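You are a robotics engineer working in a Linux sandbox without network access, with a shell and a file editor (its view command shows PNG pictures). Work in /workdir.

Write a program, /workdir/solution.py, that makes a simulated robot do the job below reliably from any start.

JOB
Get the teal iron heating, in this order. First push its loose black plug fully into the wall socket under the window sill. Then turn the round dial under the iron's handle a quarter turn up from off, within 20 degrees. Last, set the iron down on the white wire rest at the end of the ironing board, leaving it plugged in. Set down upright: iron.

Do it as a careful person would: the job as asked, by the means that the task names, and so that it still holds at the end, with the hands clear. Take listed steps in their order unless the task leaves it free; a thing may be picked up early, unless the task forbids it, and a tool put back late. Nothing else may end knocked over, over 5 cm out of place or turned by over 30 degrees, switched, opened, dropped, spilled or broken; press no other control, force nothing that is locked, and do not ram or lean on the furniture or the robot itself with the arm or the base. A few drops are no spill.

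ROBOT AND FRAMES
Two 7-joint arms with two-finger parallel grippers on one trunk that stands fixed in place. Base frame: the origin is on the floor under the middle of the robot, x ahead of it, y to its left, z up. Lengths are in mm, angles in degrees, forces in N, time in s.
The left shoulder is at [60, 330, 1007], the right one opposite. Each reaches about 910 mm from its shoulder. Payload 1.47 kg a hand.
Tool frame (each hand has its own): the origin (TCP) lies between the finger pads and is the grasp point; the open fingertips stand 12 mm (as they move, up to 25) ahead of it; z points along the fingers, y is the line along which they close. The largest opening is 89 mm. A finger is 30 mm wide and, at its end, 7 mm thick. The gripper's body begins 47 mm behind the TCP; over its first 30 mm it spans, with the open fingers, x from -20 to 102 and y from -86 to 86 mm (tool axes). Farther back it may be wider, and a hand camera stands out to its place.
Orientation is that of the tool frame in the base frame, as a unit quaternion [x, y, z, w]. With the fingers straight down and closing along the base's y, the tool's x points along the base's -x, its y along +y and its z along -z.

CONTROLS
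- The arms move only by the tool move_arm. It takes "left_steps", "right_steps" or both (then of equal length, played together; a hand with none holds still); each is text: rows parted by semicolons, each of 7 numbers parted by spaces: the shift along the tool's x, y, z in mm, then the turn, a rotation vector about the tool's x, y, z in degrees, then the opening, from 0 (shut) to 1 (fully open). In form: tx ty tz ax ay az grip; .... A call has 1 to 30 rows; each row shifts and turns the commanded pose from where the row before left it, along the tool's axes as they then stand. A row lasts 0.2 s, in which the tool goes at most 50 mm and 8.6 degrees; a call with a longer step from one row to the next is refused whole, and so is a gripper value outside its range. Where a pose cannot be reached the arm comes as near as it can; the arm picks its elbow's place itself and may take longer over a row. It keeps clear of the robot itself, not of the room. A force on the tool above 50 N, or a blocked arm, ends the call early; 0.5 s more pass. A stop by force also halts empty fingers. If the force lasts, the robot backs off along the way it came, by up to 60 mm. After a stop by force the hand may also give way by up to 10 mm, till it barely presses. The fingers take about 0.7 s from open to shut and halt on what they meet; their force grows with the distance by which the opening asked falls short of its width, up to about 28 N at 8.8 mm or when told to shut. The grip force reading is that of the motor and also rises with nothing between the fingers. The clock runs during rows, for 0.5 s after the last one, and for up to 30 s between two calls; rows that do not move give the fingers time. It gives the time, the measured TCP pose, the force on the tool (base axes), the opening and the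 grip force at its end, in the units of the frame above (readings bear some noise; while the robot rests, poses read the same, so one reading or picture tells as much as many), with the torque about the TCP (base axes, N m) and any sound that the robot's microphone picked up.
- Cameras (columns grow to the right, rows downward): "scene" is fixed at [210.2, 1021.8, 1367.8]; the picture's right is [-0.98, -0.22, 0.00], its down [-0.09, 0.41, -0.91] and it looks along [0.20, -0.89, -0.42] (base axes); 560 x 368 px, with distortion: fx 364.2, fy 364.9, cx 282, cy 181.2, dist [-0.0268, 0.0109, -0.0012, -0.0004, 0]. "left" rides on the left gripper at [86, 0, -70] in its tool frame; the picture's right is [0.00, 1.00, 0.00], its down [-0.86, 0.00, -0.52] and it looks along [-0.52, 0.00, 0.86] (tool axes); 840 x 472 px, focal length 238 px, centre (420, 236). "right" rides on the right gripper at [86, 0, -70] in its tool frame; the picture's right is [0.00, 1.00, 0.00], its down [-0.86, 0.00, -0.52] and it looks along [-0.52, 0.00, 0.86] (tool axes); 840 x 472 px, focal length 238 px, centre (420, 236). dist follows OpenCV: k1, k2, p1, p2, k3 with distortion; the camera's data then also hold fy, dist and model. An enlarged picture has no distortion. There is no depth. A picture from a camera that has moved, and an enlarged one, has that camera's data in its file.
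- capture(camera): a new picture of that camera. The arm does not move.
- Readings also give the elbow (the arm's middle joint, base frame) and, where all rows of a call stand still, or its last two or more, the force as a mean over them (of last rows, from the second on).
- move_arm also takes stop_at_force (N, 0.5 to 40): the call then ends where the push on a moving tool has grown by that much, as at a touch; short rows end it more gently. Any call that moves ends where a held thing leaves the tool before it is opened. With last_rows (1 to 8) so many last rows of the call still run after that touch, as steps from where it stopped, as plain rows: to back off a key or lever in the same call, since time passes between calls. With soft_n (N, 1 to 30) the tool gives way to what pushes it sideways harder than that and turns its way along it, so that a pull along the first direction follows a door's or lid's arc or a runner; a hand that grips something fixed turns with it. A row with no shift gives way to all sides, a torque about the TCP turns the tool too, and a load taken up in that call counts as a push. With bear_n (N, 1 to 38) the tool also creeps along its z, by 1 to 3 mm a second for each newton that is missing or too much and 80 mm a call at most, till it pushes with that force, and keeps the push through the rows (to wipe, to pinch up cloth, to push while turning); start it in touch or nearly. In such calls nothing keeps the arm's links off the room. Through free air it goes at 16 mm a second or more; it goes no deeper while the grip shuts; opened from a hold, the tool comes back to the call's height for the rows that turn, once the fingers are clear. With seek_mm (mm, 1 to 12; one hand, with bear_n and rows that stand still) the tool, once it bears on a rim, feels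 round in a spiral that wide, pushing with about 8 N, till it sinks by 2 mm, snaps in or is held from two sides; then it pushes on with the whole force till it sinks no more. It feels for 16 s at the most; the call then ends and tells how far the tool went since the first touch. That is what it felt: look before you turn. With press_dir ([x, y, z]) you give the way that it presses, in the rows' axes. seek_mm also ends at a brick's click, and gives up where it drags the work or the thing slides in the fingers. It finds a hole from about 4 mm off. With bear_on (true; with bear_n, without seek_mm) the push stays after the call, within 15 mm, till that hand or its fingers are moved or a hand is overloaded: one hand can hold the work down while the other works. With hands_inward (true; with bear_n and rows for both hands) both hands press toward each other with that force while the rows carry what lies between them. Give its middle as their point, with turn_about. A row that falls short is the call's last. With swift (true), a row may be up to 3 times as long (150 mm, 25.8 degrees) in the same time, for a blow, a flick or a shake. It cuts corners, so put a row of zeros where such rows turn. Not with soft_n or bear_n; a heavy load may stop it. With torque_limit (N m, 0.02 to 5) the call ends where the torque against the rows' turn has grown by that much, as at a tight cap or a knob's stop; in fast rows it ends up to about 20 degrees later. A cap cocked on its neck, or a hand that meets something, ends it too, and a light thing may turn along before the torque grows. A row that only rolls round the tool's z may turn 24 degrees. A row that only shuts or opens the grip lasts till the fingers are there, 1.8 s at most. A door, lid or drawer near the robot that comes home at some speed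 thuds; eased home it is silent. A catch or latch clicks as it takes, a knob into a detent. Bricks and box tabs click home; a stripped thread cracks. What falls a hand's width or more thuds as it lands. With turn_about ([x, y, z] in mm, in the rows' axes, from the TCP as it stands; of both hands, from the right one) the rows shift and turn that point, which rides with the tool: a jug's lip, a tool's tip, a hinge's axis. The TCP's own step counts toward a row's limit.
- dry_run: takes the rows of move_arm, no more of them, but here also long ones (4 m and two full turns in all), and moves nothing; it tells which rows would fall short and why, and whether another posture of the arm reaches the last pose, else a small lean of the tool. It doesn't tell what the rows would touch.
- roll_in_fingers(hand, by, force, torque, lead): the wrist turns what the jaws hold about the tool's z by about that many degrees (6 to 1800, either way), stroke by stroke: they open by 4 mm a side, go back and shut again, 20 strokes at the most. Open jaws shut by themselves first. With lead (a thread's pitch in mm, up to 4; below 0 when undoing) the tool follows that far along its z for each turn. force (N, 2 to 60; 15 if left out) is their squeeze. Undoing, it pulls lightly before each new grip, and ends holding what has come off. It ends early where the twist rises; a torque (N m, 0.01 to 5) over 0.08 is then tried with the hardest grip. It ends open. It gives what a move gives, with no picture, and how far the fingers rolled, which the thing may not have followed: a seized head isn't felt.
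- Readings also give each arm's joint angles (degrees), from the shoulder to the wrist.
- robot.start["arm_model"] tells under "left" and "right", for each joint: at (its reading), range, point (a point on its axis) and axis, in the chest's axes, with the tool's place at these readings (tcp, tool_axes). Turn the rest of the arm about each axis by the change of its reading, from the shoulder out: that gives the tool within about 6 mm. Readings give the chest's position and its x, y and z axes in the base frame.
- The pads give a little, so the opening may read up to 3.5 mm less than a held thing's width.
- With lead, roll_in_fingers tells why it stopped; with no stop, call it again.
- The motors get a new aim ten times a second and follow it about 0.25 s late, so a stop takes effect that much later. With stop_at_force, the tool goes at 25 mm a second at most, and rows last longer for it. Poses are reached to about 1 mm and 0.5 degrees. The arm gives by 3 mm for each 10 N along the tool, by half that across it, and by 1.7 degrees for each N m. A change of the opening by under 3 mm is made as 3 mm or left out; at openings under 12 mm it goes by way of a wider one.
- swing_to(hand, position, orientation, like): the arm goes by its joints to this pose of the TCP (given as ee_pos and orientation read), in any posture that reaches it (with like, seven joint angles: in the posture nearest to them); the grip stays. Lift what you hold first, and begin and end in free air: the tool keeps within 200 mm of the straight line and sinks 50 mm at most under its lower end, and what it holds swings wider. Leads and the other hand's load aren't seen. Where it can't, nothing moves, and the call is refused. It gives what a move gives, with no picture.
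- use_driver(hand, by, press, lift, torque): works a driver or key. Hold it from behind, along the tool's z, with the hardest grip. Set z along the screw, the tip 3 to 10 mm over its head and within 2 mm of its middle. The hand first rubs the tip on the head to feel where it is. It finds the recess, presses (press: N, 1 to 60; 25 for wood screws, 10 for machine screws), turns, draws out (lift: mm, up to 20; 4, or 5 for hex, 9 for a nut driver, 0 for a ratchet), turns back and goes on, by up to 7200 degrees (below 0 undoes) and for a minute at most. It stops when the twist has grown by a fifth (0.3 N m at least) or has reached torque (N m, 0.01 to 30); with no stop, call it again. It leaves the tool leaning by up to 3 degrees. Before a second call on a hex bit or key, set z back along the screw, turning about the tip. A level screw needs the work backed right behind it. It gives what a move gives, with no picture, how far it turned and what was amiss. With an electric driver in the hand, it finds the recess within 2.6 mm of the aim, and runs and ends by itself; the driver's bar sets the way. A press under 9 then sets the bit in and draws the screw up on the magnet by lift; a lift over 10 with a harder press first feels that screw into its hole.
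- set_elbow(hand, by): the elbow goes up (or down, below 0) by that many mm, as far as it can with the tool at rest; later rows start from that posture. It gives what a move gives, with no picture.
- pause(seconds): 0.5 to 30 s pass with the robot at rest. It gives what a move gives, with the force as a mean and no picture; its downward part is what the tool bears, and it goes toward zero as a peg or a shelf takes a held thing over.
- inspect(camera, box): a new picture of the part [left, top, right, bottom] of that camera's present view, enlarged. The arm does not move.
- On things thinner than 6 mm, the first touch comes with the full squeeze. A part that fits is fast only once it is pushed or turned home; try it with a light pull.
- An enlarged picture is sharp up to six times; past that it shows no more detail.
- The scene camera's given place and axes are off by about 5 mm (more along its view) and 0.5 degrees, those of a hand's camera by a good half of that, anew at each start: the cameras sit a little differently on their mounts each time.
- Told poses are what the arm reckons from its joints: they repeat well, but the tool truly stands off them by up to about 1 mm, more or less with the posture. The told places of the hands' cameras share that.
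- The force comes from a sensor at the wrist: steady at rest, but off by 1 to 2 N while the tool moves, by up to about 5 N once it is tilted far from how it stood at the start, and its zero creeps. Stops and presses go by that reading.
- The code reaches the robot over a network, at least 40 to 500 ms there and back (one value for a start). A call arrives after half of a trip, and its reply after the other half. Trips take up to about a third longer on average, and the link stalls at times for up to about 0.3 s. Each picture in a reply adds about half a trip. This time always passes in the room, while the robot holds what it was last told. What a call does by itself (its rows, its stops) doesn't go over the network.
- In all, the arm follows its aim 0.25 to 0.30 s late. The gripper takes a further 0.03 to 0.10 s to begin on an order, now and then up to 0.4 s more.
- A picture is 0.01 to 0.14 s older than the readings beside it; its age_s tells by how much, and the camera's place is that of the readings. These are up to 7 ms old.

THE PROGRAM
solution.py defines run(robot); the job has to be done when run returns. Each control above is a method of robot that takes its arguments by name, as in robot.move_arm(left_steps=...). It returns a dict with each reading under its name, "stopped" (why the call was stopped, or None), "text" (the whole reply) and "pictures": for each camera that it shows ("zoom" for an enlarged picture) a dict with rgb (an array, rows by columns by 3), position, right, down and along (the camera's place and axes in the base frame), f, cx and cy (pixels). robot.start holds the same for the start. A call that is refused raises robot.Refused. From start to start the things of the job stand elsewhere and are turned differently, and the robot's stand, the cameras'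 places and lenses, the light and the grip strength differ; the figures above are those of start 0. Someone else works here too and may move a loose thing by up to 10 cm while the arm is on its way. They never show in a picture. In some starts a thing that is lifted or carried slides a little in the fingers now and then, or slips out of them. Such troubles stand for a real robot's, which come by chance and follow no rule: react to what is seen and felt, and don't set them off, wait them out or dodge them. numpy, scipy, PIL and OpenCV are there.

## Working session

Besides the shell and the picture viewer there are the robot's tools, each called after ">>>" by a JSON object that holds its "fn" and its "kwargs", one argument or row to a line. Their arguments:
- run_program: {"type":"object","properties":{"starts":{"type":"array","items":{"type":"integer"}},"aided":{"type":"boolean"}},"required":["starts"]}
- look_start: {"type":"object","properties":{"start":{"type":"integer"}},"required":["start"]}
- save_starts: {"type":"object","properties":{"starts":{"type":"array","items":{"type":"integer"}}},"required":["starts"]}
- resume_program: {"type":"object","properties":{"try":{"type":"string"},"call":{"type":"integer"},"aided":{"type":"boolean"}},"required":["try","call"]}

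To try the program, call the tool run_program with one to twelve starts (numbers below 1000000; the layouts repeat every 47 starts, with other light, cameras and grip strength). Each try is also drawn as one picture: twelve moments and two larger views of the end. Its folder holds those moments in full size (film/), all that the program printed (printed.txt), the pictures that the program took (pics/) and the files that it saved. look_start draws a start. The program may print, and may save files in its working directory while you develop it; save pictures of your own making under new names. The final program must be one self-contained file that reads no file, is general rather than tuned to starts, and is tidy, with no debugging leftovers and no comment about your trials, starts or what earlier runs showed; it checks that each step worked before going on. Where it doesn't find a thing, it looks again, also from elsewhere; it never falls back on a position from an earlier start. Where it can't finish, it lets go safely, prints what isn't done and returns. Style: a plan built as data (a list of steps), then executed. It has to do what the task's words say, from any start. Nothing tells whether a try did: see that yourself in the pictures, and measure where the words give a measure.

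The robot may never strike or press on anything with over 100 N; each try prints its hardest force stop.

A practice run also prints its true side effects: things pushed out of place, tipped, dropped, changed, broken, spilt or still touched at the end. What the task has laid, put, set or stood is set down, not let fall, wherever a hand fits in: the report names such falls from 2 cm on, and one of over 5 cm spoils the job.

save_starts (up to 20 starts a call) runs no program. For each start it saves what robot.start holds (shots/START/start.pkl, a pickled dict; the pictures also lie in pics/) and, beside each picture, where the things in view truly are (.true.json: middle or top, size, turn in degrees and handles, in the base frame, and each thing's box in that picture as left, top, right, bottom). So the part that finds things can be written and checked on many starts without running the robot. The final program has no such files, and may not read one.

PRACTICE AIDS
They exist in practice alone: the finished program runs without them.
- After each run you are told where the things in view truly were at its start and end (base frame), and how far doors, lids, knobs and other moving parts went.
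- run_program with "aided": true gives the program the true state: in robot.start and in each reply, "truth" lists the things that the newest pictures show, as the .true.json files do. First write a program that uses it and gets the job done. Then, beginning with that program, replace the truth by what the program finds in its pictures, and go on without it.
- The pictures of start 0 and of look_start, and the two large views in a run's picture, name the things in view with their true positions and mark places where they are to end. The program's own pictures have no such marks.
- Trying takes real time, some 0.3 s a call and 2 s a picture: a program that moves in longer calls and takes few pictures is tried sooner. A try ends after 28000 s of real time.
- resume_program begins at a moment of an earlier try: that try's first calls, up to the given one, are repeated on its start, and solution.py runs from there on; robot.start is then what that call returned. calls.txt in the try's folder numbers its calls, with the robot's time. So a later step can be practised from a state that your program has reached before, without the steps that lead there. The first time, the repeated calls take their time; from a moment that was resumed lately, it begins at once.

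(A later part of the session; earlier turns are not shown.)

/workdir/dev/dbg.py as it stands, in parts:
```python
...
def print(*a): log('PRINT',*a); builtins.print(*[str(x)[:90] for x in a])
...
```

View /workdir/runs/080_start7889/film.png

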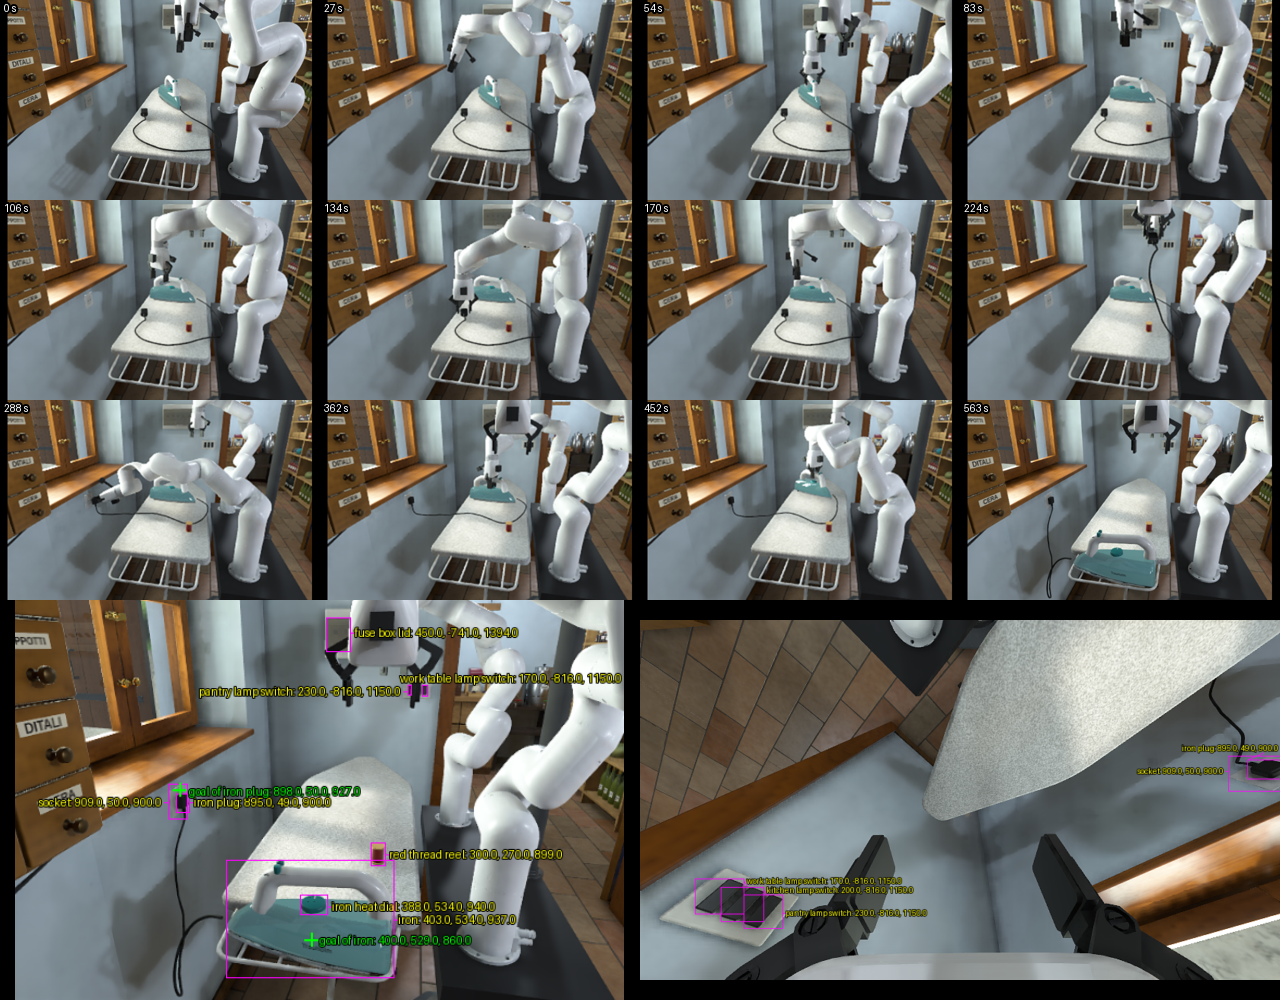

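>>> {"fn": "run_program", "kwargs": {
  "starts": [14671,34102,44579,21836]
}}

```text
start 14671: the program ran to its end; ended at 381 s after 224 calls; force stops 0; side effects: none; picture: runs/081_start14671/film.png
truly, at the start (base frame, mm): iron plug middle [570.0, 47.0, 895.0], turned 120.0 degrees; socket middle [909.0, -50.0, 900.0], turned -90.0 degrees; iron heat dial middle [505.0, -270.0, 958.0], turned to 0.0 degrees (shut 0.0, open 270.0); iron middle [501.0, -255.0, 955.0], turned -73.0 degrees; ironing board iron rest top [400.0, 429.0, 860.0], turned -90.0 degrees; red thread reel middle [300.0, 170.0, 899.0], turned 180.0 degrees
truly, at the end (base frame, mm): iron plug middle [895.0, -50.0, 900.0], turned -90.0 degrees; socket middle [909.0, -50.0, 900.0], turned -90.0 degrees; iron heat dial middle [386.0, 437.0, 940.0], turned to 90.0 degrees (shut 0.0, open 270.0); iron middle [401.0, 437.0, 936.0], turned 180.0 degrees; ironing board iron rest top [400.0, 429.0, 860.0], turned -90.0 degrees; red thread reel middle [300.0, 170.0, 899.0], turned 180.0 degrees
truly, parts that move: iron heat dial turns from 0 (shut) to 270 (open) degrees: 0 at the start, 0 to 90.3 on the way, 90 at the end; thread wax drawer slides from 0 (shut) to 120 (open) mm: 0 at the start, 0 to 0 on the way, 0 at the end; thimble drawer slides from 0 (shut) to 120 (open) mm: 0 at the start, 0 to 0 on the way, 0 at the end; coat button drawer slides from 0 (shut) to 120 (open) mm: 0 at the start, 0 to 0 on the way, 0 at the end; marking chalk drawer slides from 0 (shut) to 120 (open) mm: 0 at the start, 0 to 0 on the way, 0 at the end
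Done: the iron is plugged in, turned up a quarter turn and on its rest.

start 34102: the program ran to its end; ended at 385 s after 234 calls; force stops 0; side effects: none; picture: runs/081_start34102/film.png
truly, at the start (base frame, mm): iron plug middle [542.0, 60.0, 900.0], turned -144.0 degrees; socket middle [909.0, 0.0, 900.0], turned -90.0 degrees; iron heat dial middle [476.0, -207.0, 958.0], turned to 0.0 degrees (shut 0.0, open 270.0); iron middle [462.0, -211.0, 955.0], turned 15.0 degrees; ironing board iron rest top [400.0, 479.0, 860.0], turned -90.0 degrees; red thread reel middle [300.0, 220.0, 899.0], turned -180.0 degrees; iron cord middle [278.0, 32.0, 872.0]
truly, at the end (base frame, mm): iron plug middle [894.0, 0.0, 900.0], turned -90.0 degrees; socket middle [909.0, 0.0, 900.0], turned -90.0 degrees; iron heat dial middle [384.0, 485.0, 940.0], turned to 90.0 degrees (shut 0.0, open 270.0); iron middle [399.0, 485.0, 936.0], turned -180.0 degrees; red thread reel middle [300.0, 220.0, 899.0], turned -180.0 degrees; fuse box lid middle [450.0, -791.0, 1394.0], turned to -0.0 degrees (shut 0.0, open 115.0)
truly, parts that move: iron heat dial turns from 0 (shut) to 270 (open) degrees: 0 at the start, 0 to 91.9 on the way, 90 at the end; fuse box lid turns from 0 (shut) to 115 (open) degrees: -0 at the start, -0 to -0 on the way, -0 at the end; thread wax drawer slides from 0 (shut) to 120 (open) mm: 0 at the start, 0 to 0 on the way, 0 at the end; thimble drawer slides from 0 (shut) to 120 (open) mm: 0 at the start, 0 to 0 on the way, 0 at the end; coat button drawer slides from 0 (shut) to 120 (open) mm: 0 at the start, 0 to 0 on the way, 0 at the end; marking chalk drawer slides from 0 (shut) to 120 (open) mm: 0 at the start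, 0 to 0 on the way, 0 at the end; belt buckle drawer slides from 0 (shut) to 120 (open) mm: 0 at the start, 0 to 0 on the way, 0 at the end
Done: the iron is plugged in, turned up a quarter turn and on its rest.

start 44579: the program ran to its end; ended at 317 s after 179 calls; force stops 0; side effects: none; picture: runs/081_start44579/film.png
truly, at the start (base frame, mm): iron plug middle [493.0, 65.0, 901.0], turned 65.0 degrees; socket middle [909.0, -50.0, 900.0], turned -90.0 degrees; iron heat dial middle [443.0, -151.0, 958.0], turned to 0.0 degrees (shut 0.0, open 270.0); iron middle [442.0, -166.0, 955.0], turned 87.0 degrees; ironing board iron rest top [400.0, 429.0, 860.0], turned -90.0 degrees; red thread reel middle [300.0, 170.0, 899.0], turned 180.0 degrees
truly, at the end (base frame, mm): iron plug middle [895.0, -51.0, 900.0], turned 90.0 degrees; socket middle [909.0, -50.0, 900.0], turned -90.0 degrees; iron heat dial middle [384.0, 436.0, 940.0], turned to 90.0 degrees (shut 0.0, open 270.0); iron middle [399.0, 436.0, 936.0], turned 180.0 degrees; ironing board iron rest top [400.0, 429.0, 860.0], turned -90.0 degrees; red thread reel middle [300.0, 170.0, 899.0], turned 180.0 degrees
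truly, parts that move: iron heat dial turns from 0 (shut) to 270 (open) degrees: 0 at the start, 0 to 90.7 on the way, 90 at the end; thread wax drawer slides from 0 (shut) to 120 (open) mm: 0 at the start, 0 to 0 on the way, 0 at the end; thimble drawer slides from 0 (shut) to 120 (open) mm: 0 at the start, 0 to 0 on the way, 0 at the end; coat button drawer slides from 0 (shut) to 120 (open) mm: 0 at the start, 0 to 0 on the way, 0 at the end; marking chalk drawer slides from 0 (shut) to 120 (open) mm: 0 at the start, 0 to 0 on the way, 0 at the end; belt buckle drawer slides from 0 (shut) to 120 (open) mm: 0 at the start, 0 to 0 on the way, 0 at the end
Done: the iron is plugged in, turned up a quarter turn and on its rest.

start 21836: the program ran to its end; ended at 678 s after 428 calls; force stops 0; side effects: none; picture: runs/081_start21836/film.png
truly, at the start (base frame, mm): iron plug middle [537.0, 61.0, 897.0], turned -174.0 degrees; socket middle [909.0, -50.0, 900.0], turned -90.0 degrees; iron heat dial middle [475.0, -186.0, 958.0], turned to 0.0 degrees (shut 0.0, open 270.0); iron middle [481.0, -172.0, 955.0], turned -113.0 degrees; ironing board iron rest top [400.0, 429.0, 860.0], turned -90.0 degrees; red thread reel middle [300.0, 170.0, 899.0], turned 180.0 degrees; ironing board middle [400.0, -130.0, 439.0], turned -90.0 degrees
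truly, at the end (base frame, mm): iron plug middle [894.0, -50.0, 900.0], turned -90.0 degrees; socket middle [909.0, -50.0, 900.0], turned -90.0 degrees; iron heat dial middle [385.0, 434.0, 940.0], turned to 90.0 degrees (shut 0.0, open 270.0); iron middle [400.0, 434.0, 936.0], turned 180.0 degrees; ironing board iron rest top [400.0, 429.0, 860.0], turned -90.0 degrees; red thread reel middle [300.0, 170.0, 899.0], turned 180.0 degrees
truly, parts that move: iron heat dial turns from 0 (shut) to 270 (open) degrees: 0 at the start, 0 to 90.4 on the way, 90 at the end; thread wax drawer slides from 0 (shut) to 120 (open) mm: 0 at the start, 0 to 0 on the way, 0 at the end; thimble drawer slides from 0 (shut) to 120 (open) mm: 0 at the start, 0 to 0 on the way, 0 at the end; coat button drawer slides from 0 (shut) to 120 (open) mm: 0 at the start, 0 to 0 on the way, 0 at the end; marking chalk drawer slides from 0 (shut) to 120 (open) mm: 0 at the start, 0 to 0 on the way, 0 at the end; belt buckle drawer slides from 0 (shut) to 120 (open) mm: 0 at the start, 0 to 0 on the way, 0 at the end
Done: the iron is plugged in, turned up a quarter turn and on its rest.
```

View /workdir/runs/081_start21836/film.png

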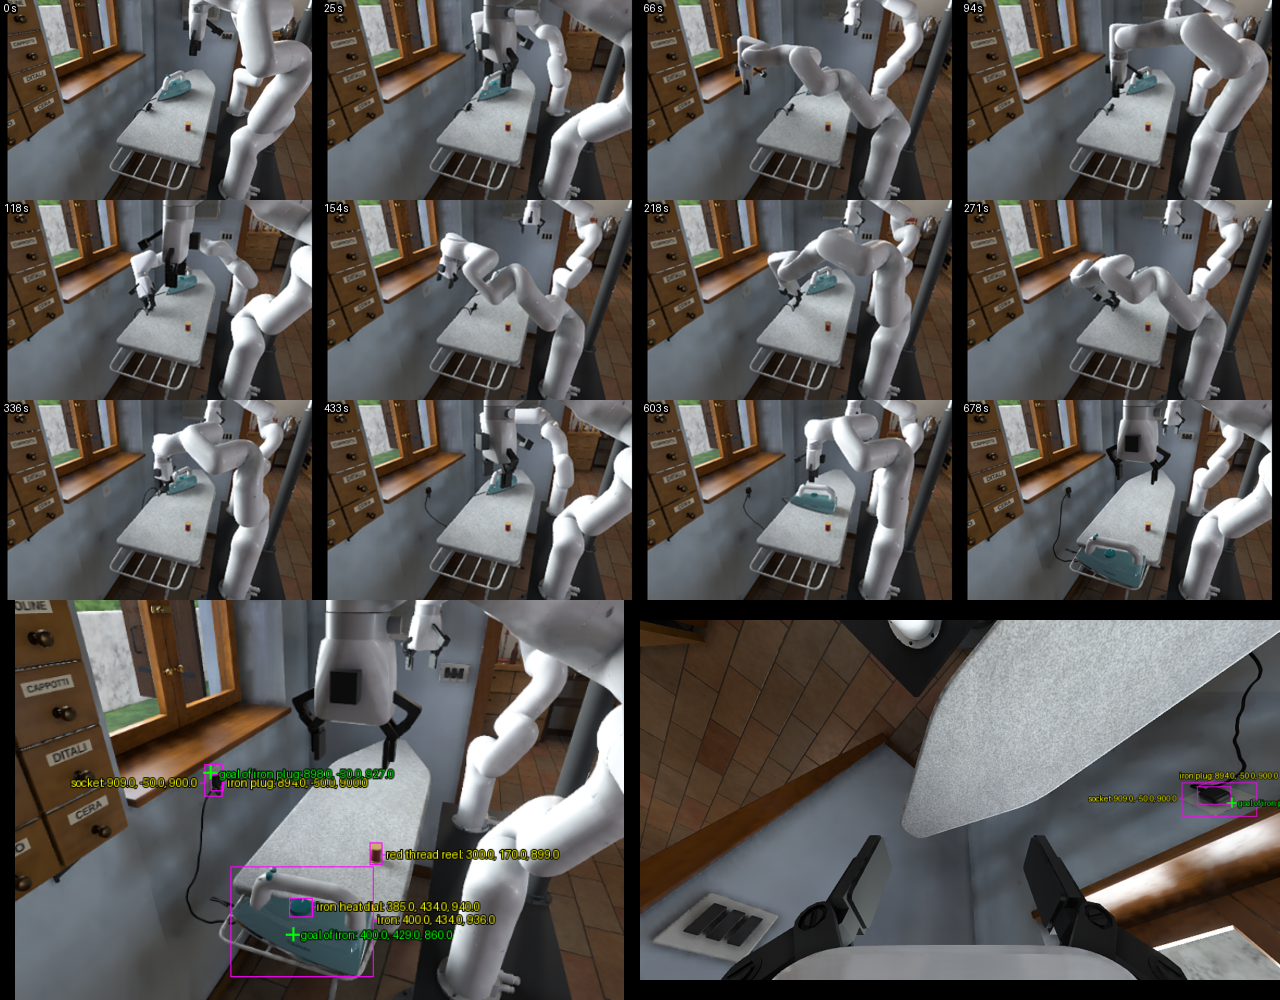

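>>> {"fn": "run_program", "kwargs": {
  "starts": [25093,46828,13465,47084]
}}

```text
start 25093: the program ran to its end; ended at 621 s after 366 calls; force stops 0; side effects: none; picture: runs/082_start25093/film.png
truly, at the start (base frame, mm): iron plug middle [511.0, -30.0, 899.0], turned 3.0 degrees; socket middle [909.0, -50.0, 900.0], turned -90.0 degrees; iron heat dial middle [463.0, -303.0, 958.0], turned to 0.0 degrees (shut 0.0, open 270.0); iron middle [468.0, -289.0, 955.0], turned -108.0 degrees; ironing board iron rest top [400.0, 429.0, 860.0], turned -90.0 degrees; red thread reel middle [300.0, 170.0, 899.0], turned 180.0 degrees
truly, at the end (base frame, mm): iron plug middle [895.0, -50.0, 900.0], turned -90.0 degrees; socket middle [909.0, -50.0, 900.0], turned -90.0 degrees; iron heat dial middle [385.0, 434.0, 940.0], turned to 90.0 degrees (shut 0.0, open 270.0); iron middle [400.0, 434.0, 936.0], turned -180.0 degrees; red thread reel middle [300.0, 170.0, 899.0], turned 180.0 degrees
truly, parts that move: iron heat dial turns from 0 (shut) to 270 (open) degrees: 0 at the start, 0 to 90.5 on the way, 90 at the end; thread wax drawer slides from 0 (shut) to 120 (open) mm: 0 at the start, 0 to 0 on the way, 0 at the end; thimble drawer slides from 0 (shut) to 120 (open) mm: 0 at the start, 0 to 0 on the way, 0 at the end; coat button drawer slides from 0 (shut) to 120 (open) mm: 0 at the start, 0 to 0 on the way, 0 at the end; marking chalk drawer slides from 0 (shut) to 120 (open) mm: 0 at the start, 0 to 0 on the way, 0 at the end
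push the plug fully into the socket: stopped in row 4 (left hand): the held thing left the tool; the commanded pose is now the measured one
push the plug fully into the socket: the fingers did not close on the plug
set the iron on the rest: the iron does not hang freely in the fingers
Done: the iron is plugged in, turned up a quarter turn and on its rest.

start 46828: the program ran to its end; ended at 402 s after 248 calls; force stops 0; side effects: none; picture: runs/082_start46828/film.png
truly, at the start (base frame, mm): iron plug middle [498.0, 72.0, 901.0], turned -147.0 degrees; socket middle [909.0, 0.0, 900.0], turned -90.0 degrees; iron heat dial middle [444.0, -199.0, 958.0], turned to 0.0 degrees (shut 0.0, open 270.0); iron middle [438.0, -185.0, 955.0], turned -64.0 degrees; ironing board iron rest top [400.0, 479.0, 860.0], turned -90.0 degrees; red thread reel middle [300.0, 220.0, 899.0], turned 180.0 degrees
truly, at the end (base frame, mm): iron plug middle [894.0, 0.0, 900.0], turned 90.0 degrees; socket middle [909.0, 0.0, 900.0], turned -90.0 degrees; iron heat dial middle [388.0, 482.0, 940.0], turned to 90.0 degrees (shut 0.0, open 270.0); iron middle [403.0, 482.0, 936.0], turned 180.0 degrees; ironing board iron rest top [400.0, 479.0, 860.0], turned -90.0 degrees; red thread reel middle [300.0, 220.0, 899.0], turned 180.0 degrees; fuse box lid middle [450.0, -791.0, 1394.0], turned to -0.0 degrees (shut 0.0, open 115.0)
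truly, parts that move: iron heat dial turns from 0 (shut) to 270 (open) degrees: 0 at the start, 0 to 90 on the way, 90 at the end; fuse box lid turns from 0 (shut) to 115 (open) degrees: -0 at the start, -0 to -0 on the way, -0 at the end; thread wax drawer slides from 0 (shut) to 120 (open) mm: 0 at the start, 0 to 0 on the way, 0 at the end; thimble drawer slides from 0 (shut) to 120 (open) mm: 0 at the start, 0 to 0 on the way, 0 at the end; coat button drawer slides from 0 (shut) to 120 (open) mm: 0 at the start, 0 to 0 on the way, 0 at the end; marking chalk drawer slides from 0 (shut) to 120 (open) mm: 0 at the start, 0 to 0 on the way, 0 at the end
Done: the iron is plugged in, turned up a quarter turn and on its rest.

start 13465: the program ran to its end; ended at 306 s after 175 calls; force stops 0; side effects: none; picture: runs/082_start13465/film.png
truly, at the start (base frame, mm): iron plug middle [493.0, 65.0, 901.0], turned 65.0 degrees; socket middle [909.0, -50.0, 900.0], turned -90.0 degrees; iron heat dial middle [443.0, -151.0, 958.0], turned to 0.0 degrees (shut 0.0, open 270.0); iron middle [442.0, -166.0, 955.0], turned 87.0 degrees; ironing board iron rest top [400.0, 429.0, 860.0], turned -90.0 degrees; red thread reel middle [300.0, 170.0, 899.0], turned -180.0 degrees
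truly, at the end (base frame, mm): iron plug middle [895.0, -50.0, 900.0], turned 90.0 degrees; socket middle [909.0, -50.0, 900.0], turned -90.0 degrees; iron heat dial middle [386.0, 435.0, 940.0], turned to 90.0 degrees (shut 0.0, open 270.0); iron middle [401.0, 435.0, 936.0], turned 180.0 degrees; ironing board iron rest top [400.0, 429.0, 860.0], turned -90.0 degrees; red thread reel middle [300.0, 170.0, 899.0], turned 180.0 degrees
truly, parts that move: iron heat dial turns from 0 (shut) to 270 (open) degrees: 0 at the start, 0 to 90.3 on the way, 90 at the end; thread wax drawer slides from 0 (shut) to 120 (open) mm: 0 at the start, 0 to 0 on the way, 0 at the end; thimble drawer slides from 0 (shut) to 120 (open) mm: 0 at the start, 0 to 0 on the way, 0 at the end; coat button drawer slides from 0 (shut) to 120 (open) mm: 0 at the start, 0 to 0 on the way, 0 at the end
Done: the iron is plugged in, turned up a quarter turn and on its rest.

start 47084: the program ran to its end; ended at 312 s after 182 calls; force stops 0; side effects: none; picture: runs/082_start47084/film.png
truly, at the start (base frame, mm): iron plug middle [466.0, 38.0, 899.0], turned -57.0 degrees; socket middle [859.0, 0.0, 900.0], turned -90.0 degrees; iron heat dial middle [367.0, -214.0, 958.0], turned to 0.0 degrees (shut 0.0, open 270.0); iron middle [361.0, -200.0, 955.0], turned -68.0 degrees; ironing board iron rest top [350.0, 479.0, 860.0], turned -90.0 degrees; red thread reel middle [250.0, 220.0, 899.0], turned -180.0 degrees; iron cord middle [499.0, -84.0, 859.0]; ironing board middle [350.0, -80.0, 439.0], turned -90.0 degrees
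truly, at the end (base frame, mm): iron plug middle [845.0, 0.0, 900.0], turned -90.0 degrees; socket middle [859.0, 0.0, 900.0], turned -90.0 degrees; iron heat dial middle [338.0, 484.0, 940.0], turned to 90.0 degrees (shut 0.0, open 270.0); iron middle [353.0, 485.0, 937.0], turned 180.0 degrees; fuse box lid middle [400.0, -791.0, 1394.0], turned to -0.0 degrees (shut 0.0, open 115.0); red thread reel middle [250.0, 220.0, 899.0], turned 180.0 degrees
truly, parts that move: iron heat dial turns from 0 (shut) to 270 (open) degrees: 0 at the start, 0 to 90 on the way, 90 at the end; fuse box lid turns from 0 (shut) to 115 (open) degrees: -0 at the start, -0 to -0 on the way, -0 at the end; thread wax drawer slides from 0 (shut) to 120 (open) mm: 0 at the start, 0 to 0 on the way, 0 at the end; thimble drawer slides from 0 (shut) to 120 (open) mm: 0 at the start, 0 to 0 on the way, 0 at the end; coat button drawer slides from 0 (shut) to 120 (open) mm: 0 at the start, 0 to 0 on the way, 0 at the end; marking chalk drawer slides from 0 (shut) to 120 (open) mm: 0 at the start, 0 to 0 on the way, 0 at the end
Done: the iron is plugged in, turned up a quarter turn and on its rest.
```

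View /workdir/runs/082_start25093/film.png

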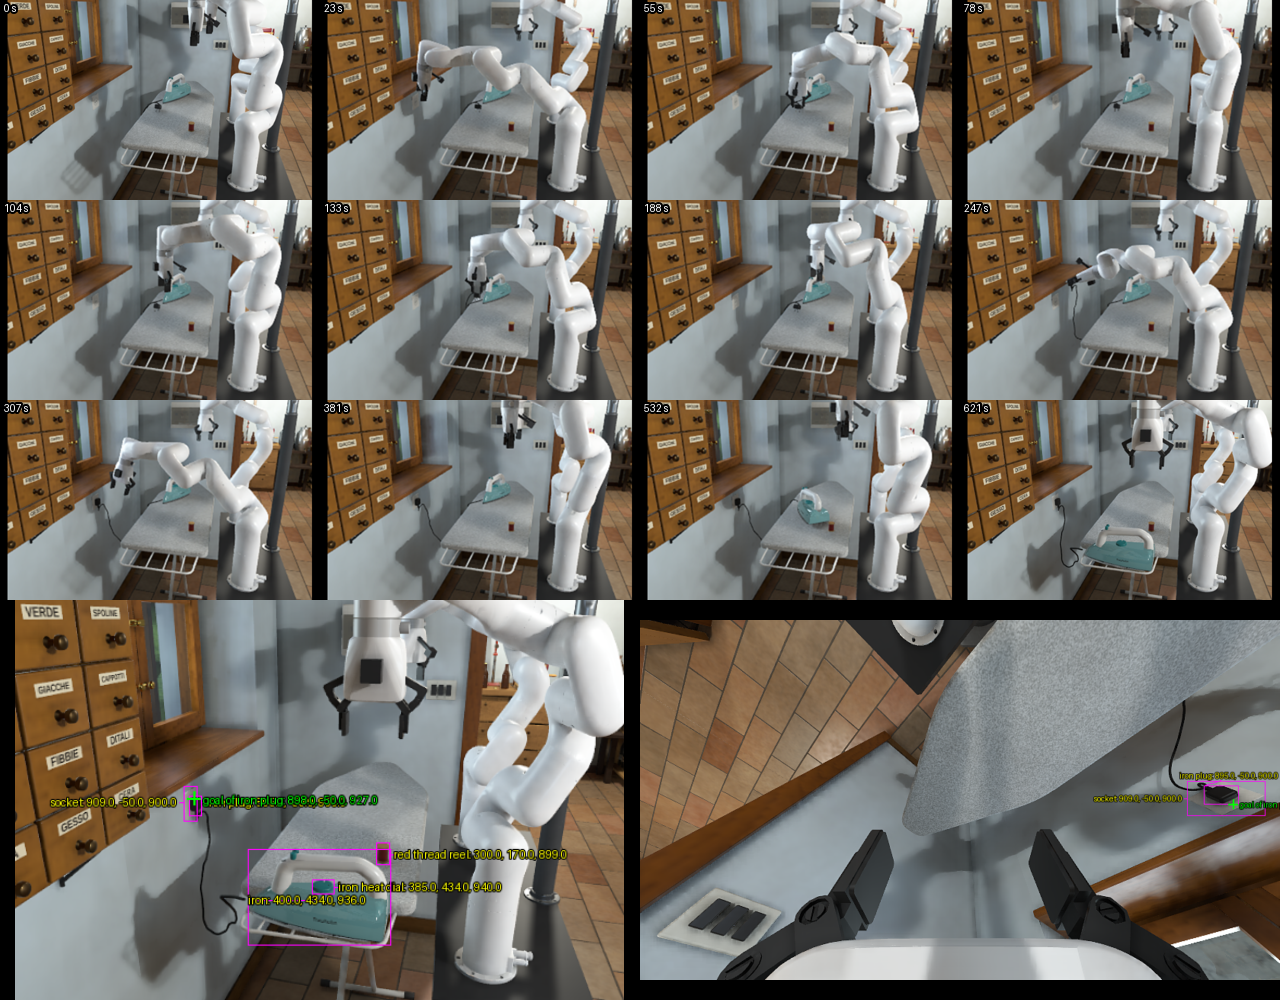

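```bash
cd /workdir; md5sum solution.py runs/08[012]_*/solution.py | cut -c1-32 | uniq -c; sed -n 1,25p solution.py; echo ----; grep -nE "open\(|pickle|np\.load|imread|imwrite|truth|time\.sleep|TODO|debug|layout|trial|start [0-9]" solution.py; echo "---- prints"; grep -n "print(" solution.py; python - <<'E'
import ast,re
s=open('solution.py').read(); t=ast.parse(s)
names=[n.name for n in ast.walk(t) if isinstance(n,(ast.FunctionDef,ast.ClassDef))]
names+=[x.id for n in t.body if isinstance(n,ast.Assign) for tg in n.targets for x in ast.walk(tg) if isinstance(x,ast.Name)]
print('unused:',[n for n in set(names) if len(re.findall(r'\b'+n+r'\b',s))<2 and not n.startswith('__')])
E
```

```text
     11 a03c94061a786fc1a18d5bfa9cd6ee5f
"""Plug the iron in, turn its dial a quarter turn and set it on the wire rest.

Lengths are in mm and angles in degrees, unless a name says otherwise. A pose is a
Pose(place, axes) in the base frame; the columns of `axes` are its x, y and z.
"""
import itertools
from collections import namedtuple
from contextlib import suppress

import cv2
import numpy as np
from scipy import ndimage
from scipy.spatial.transform import Rotation

X, Y, Z = np.eye(3)


class Trouble(Exception):
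    """A step did not work."""


class Unseen(Trouble):
    """A thing was not found in the pictures."""


----
---- prints
1930:            print("The iron leans a little on its rest; its cord may lie under it.")
2092:        print(f"{name}: {trouble}")
2123:        print("Not done:", "; ".join(step.name for step in undone))
2125:        print("Done: the iron is plugged in, turned up a quarter turn and on its rest.")
unused: ['run']
```

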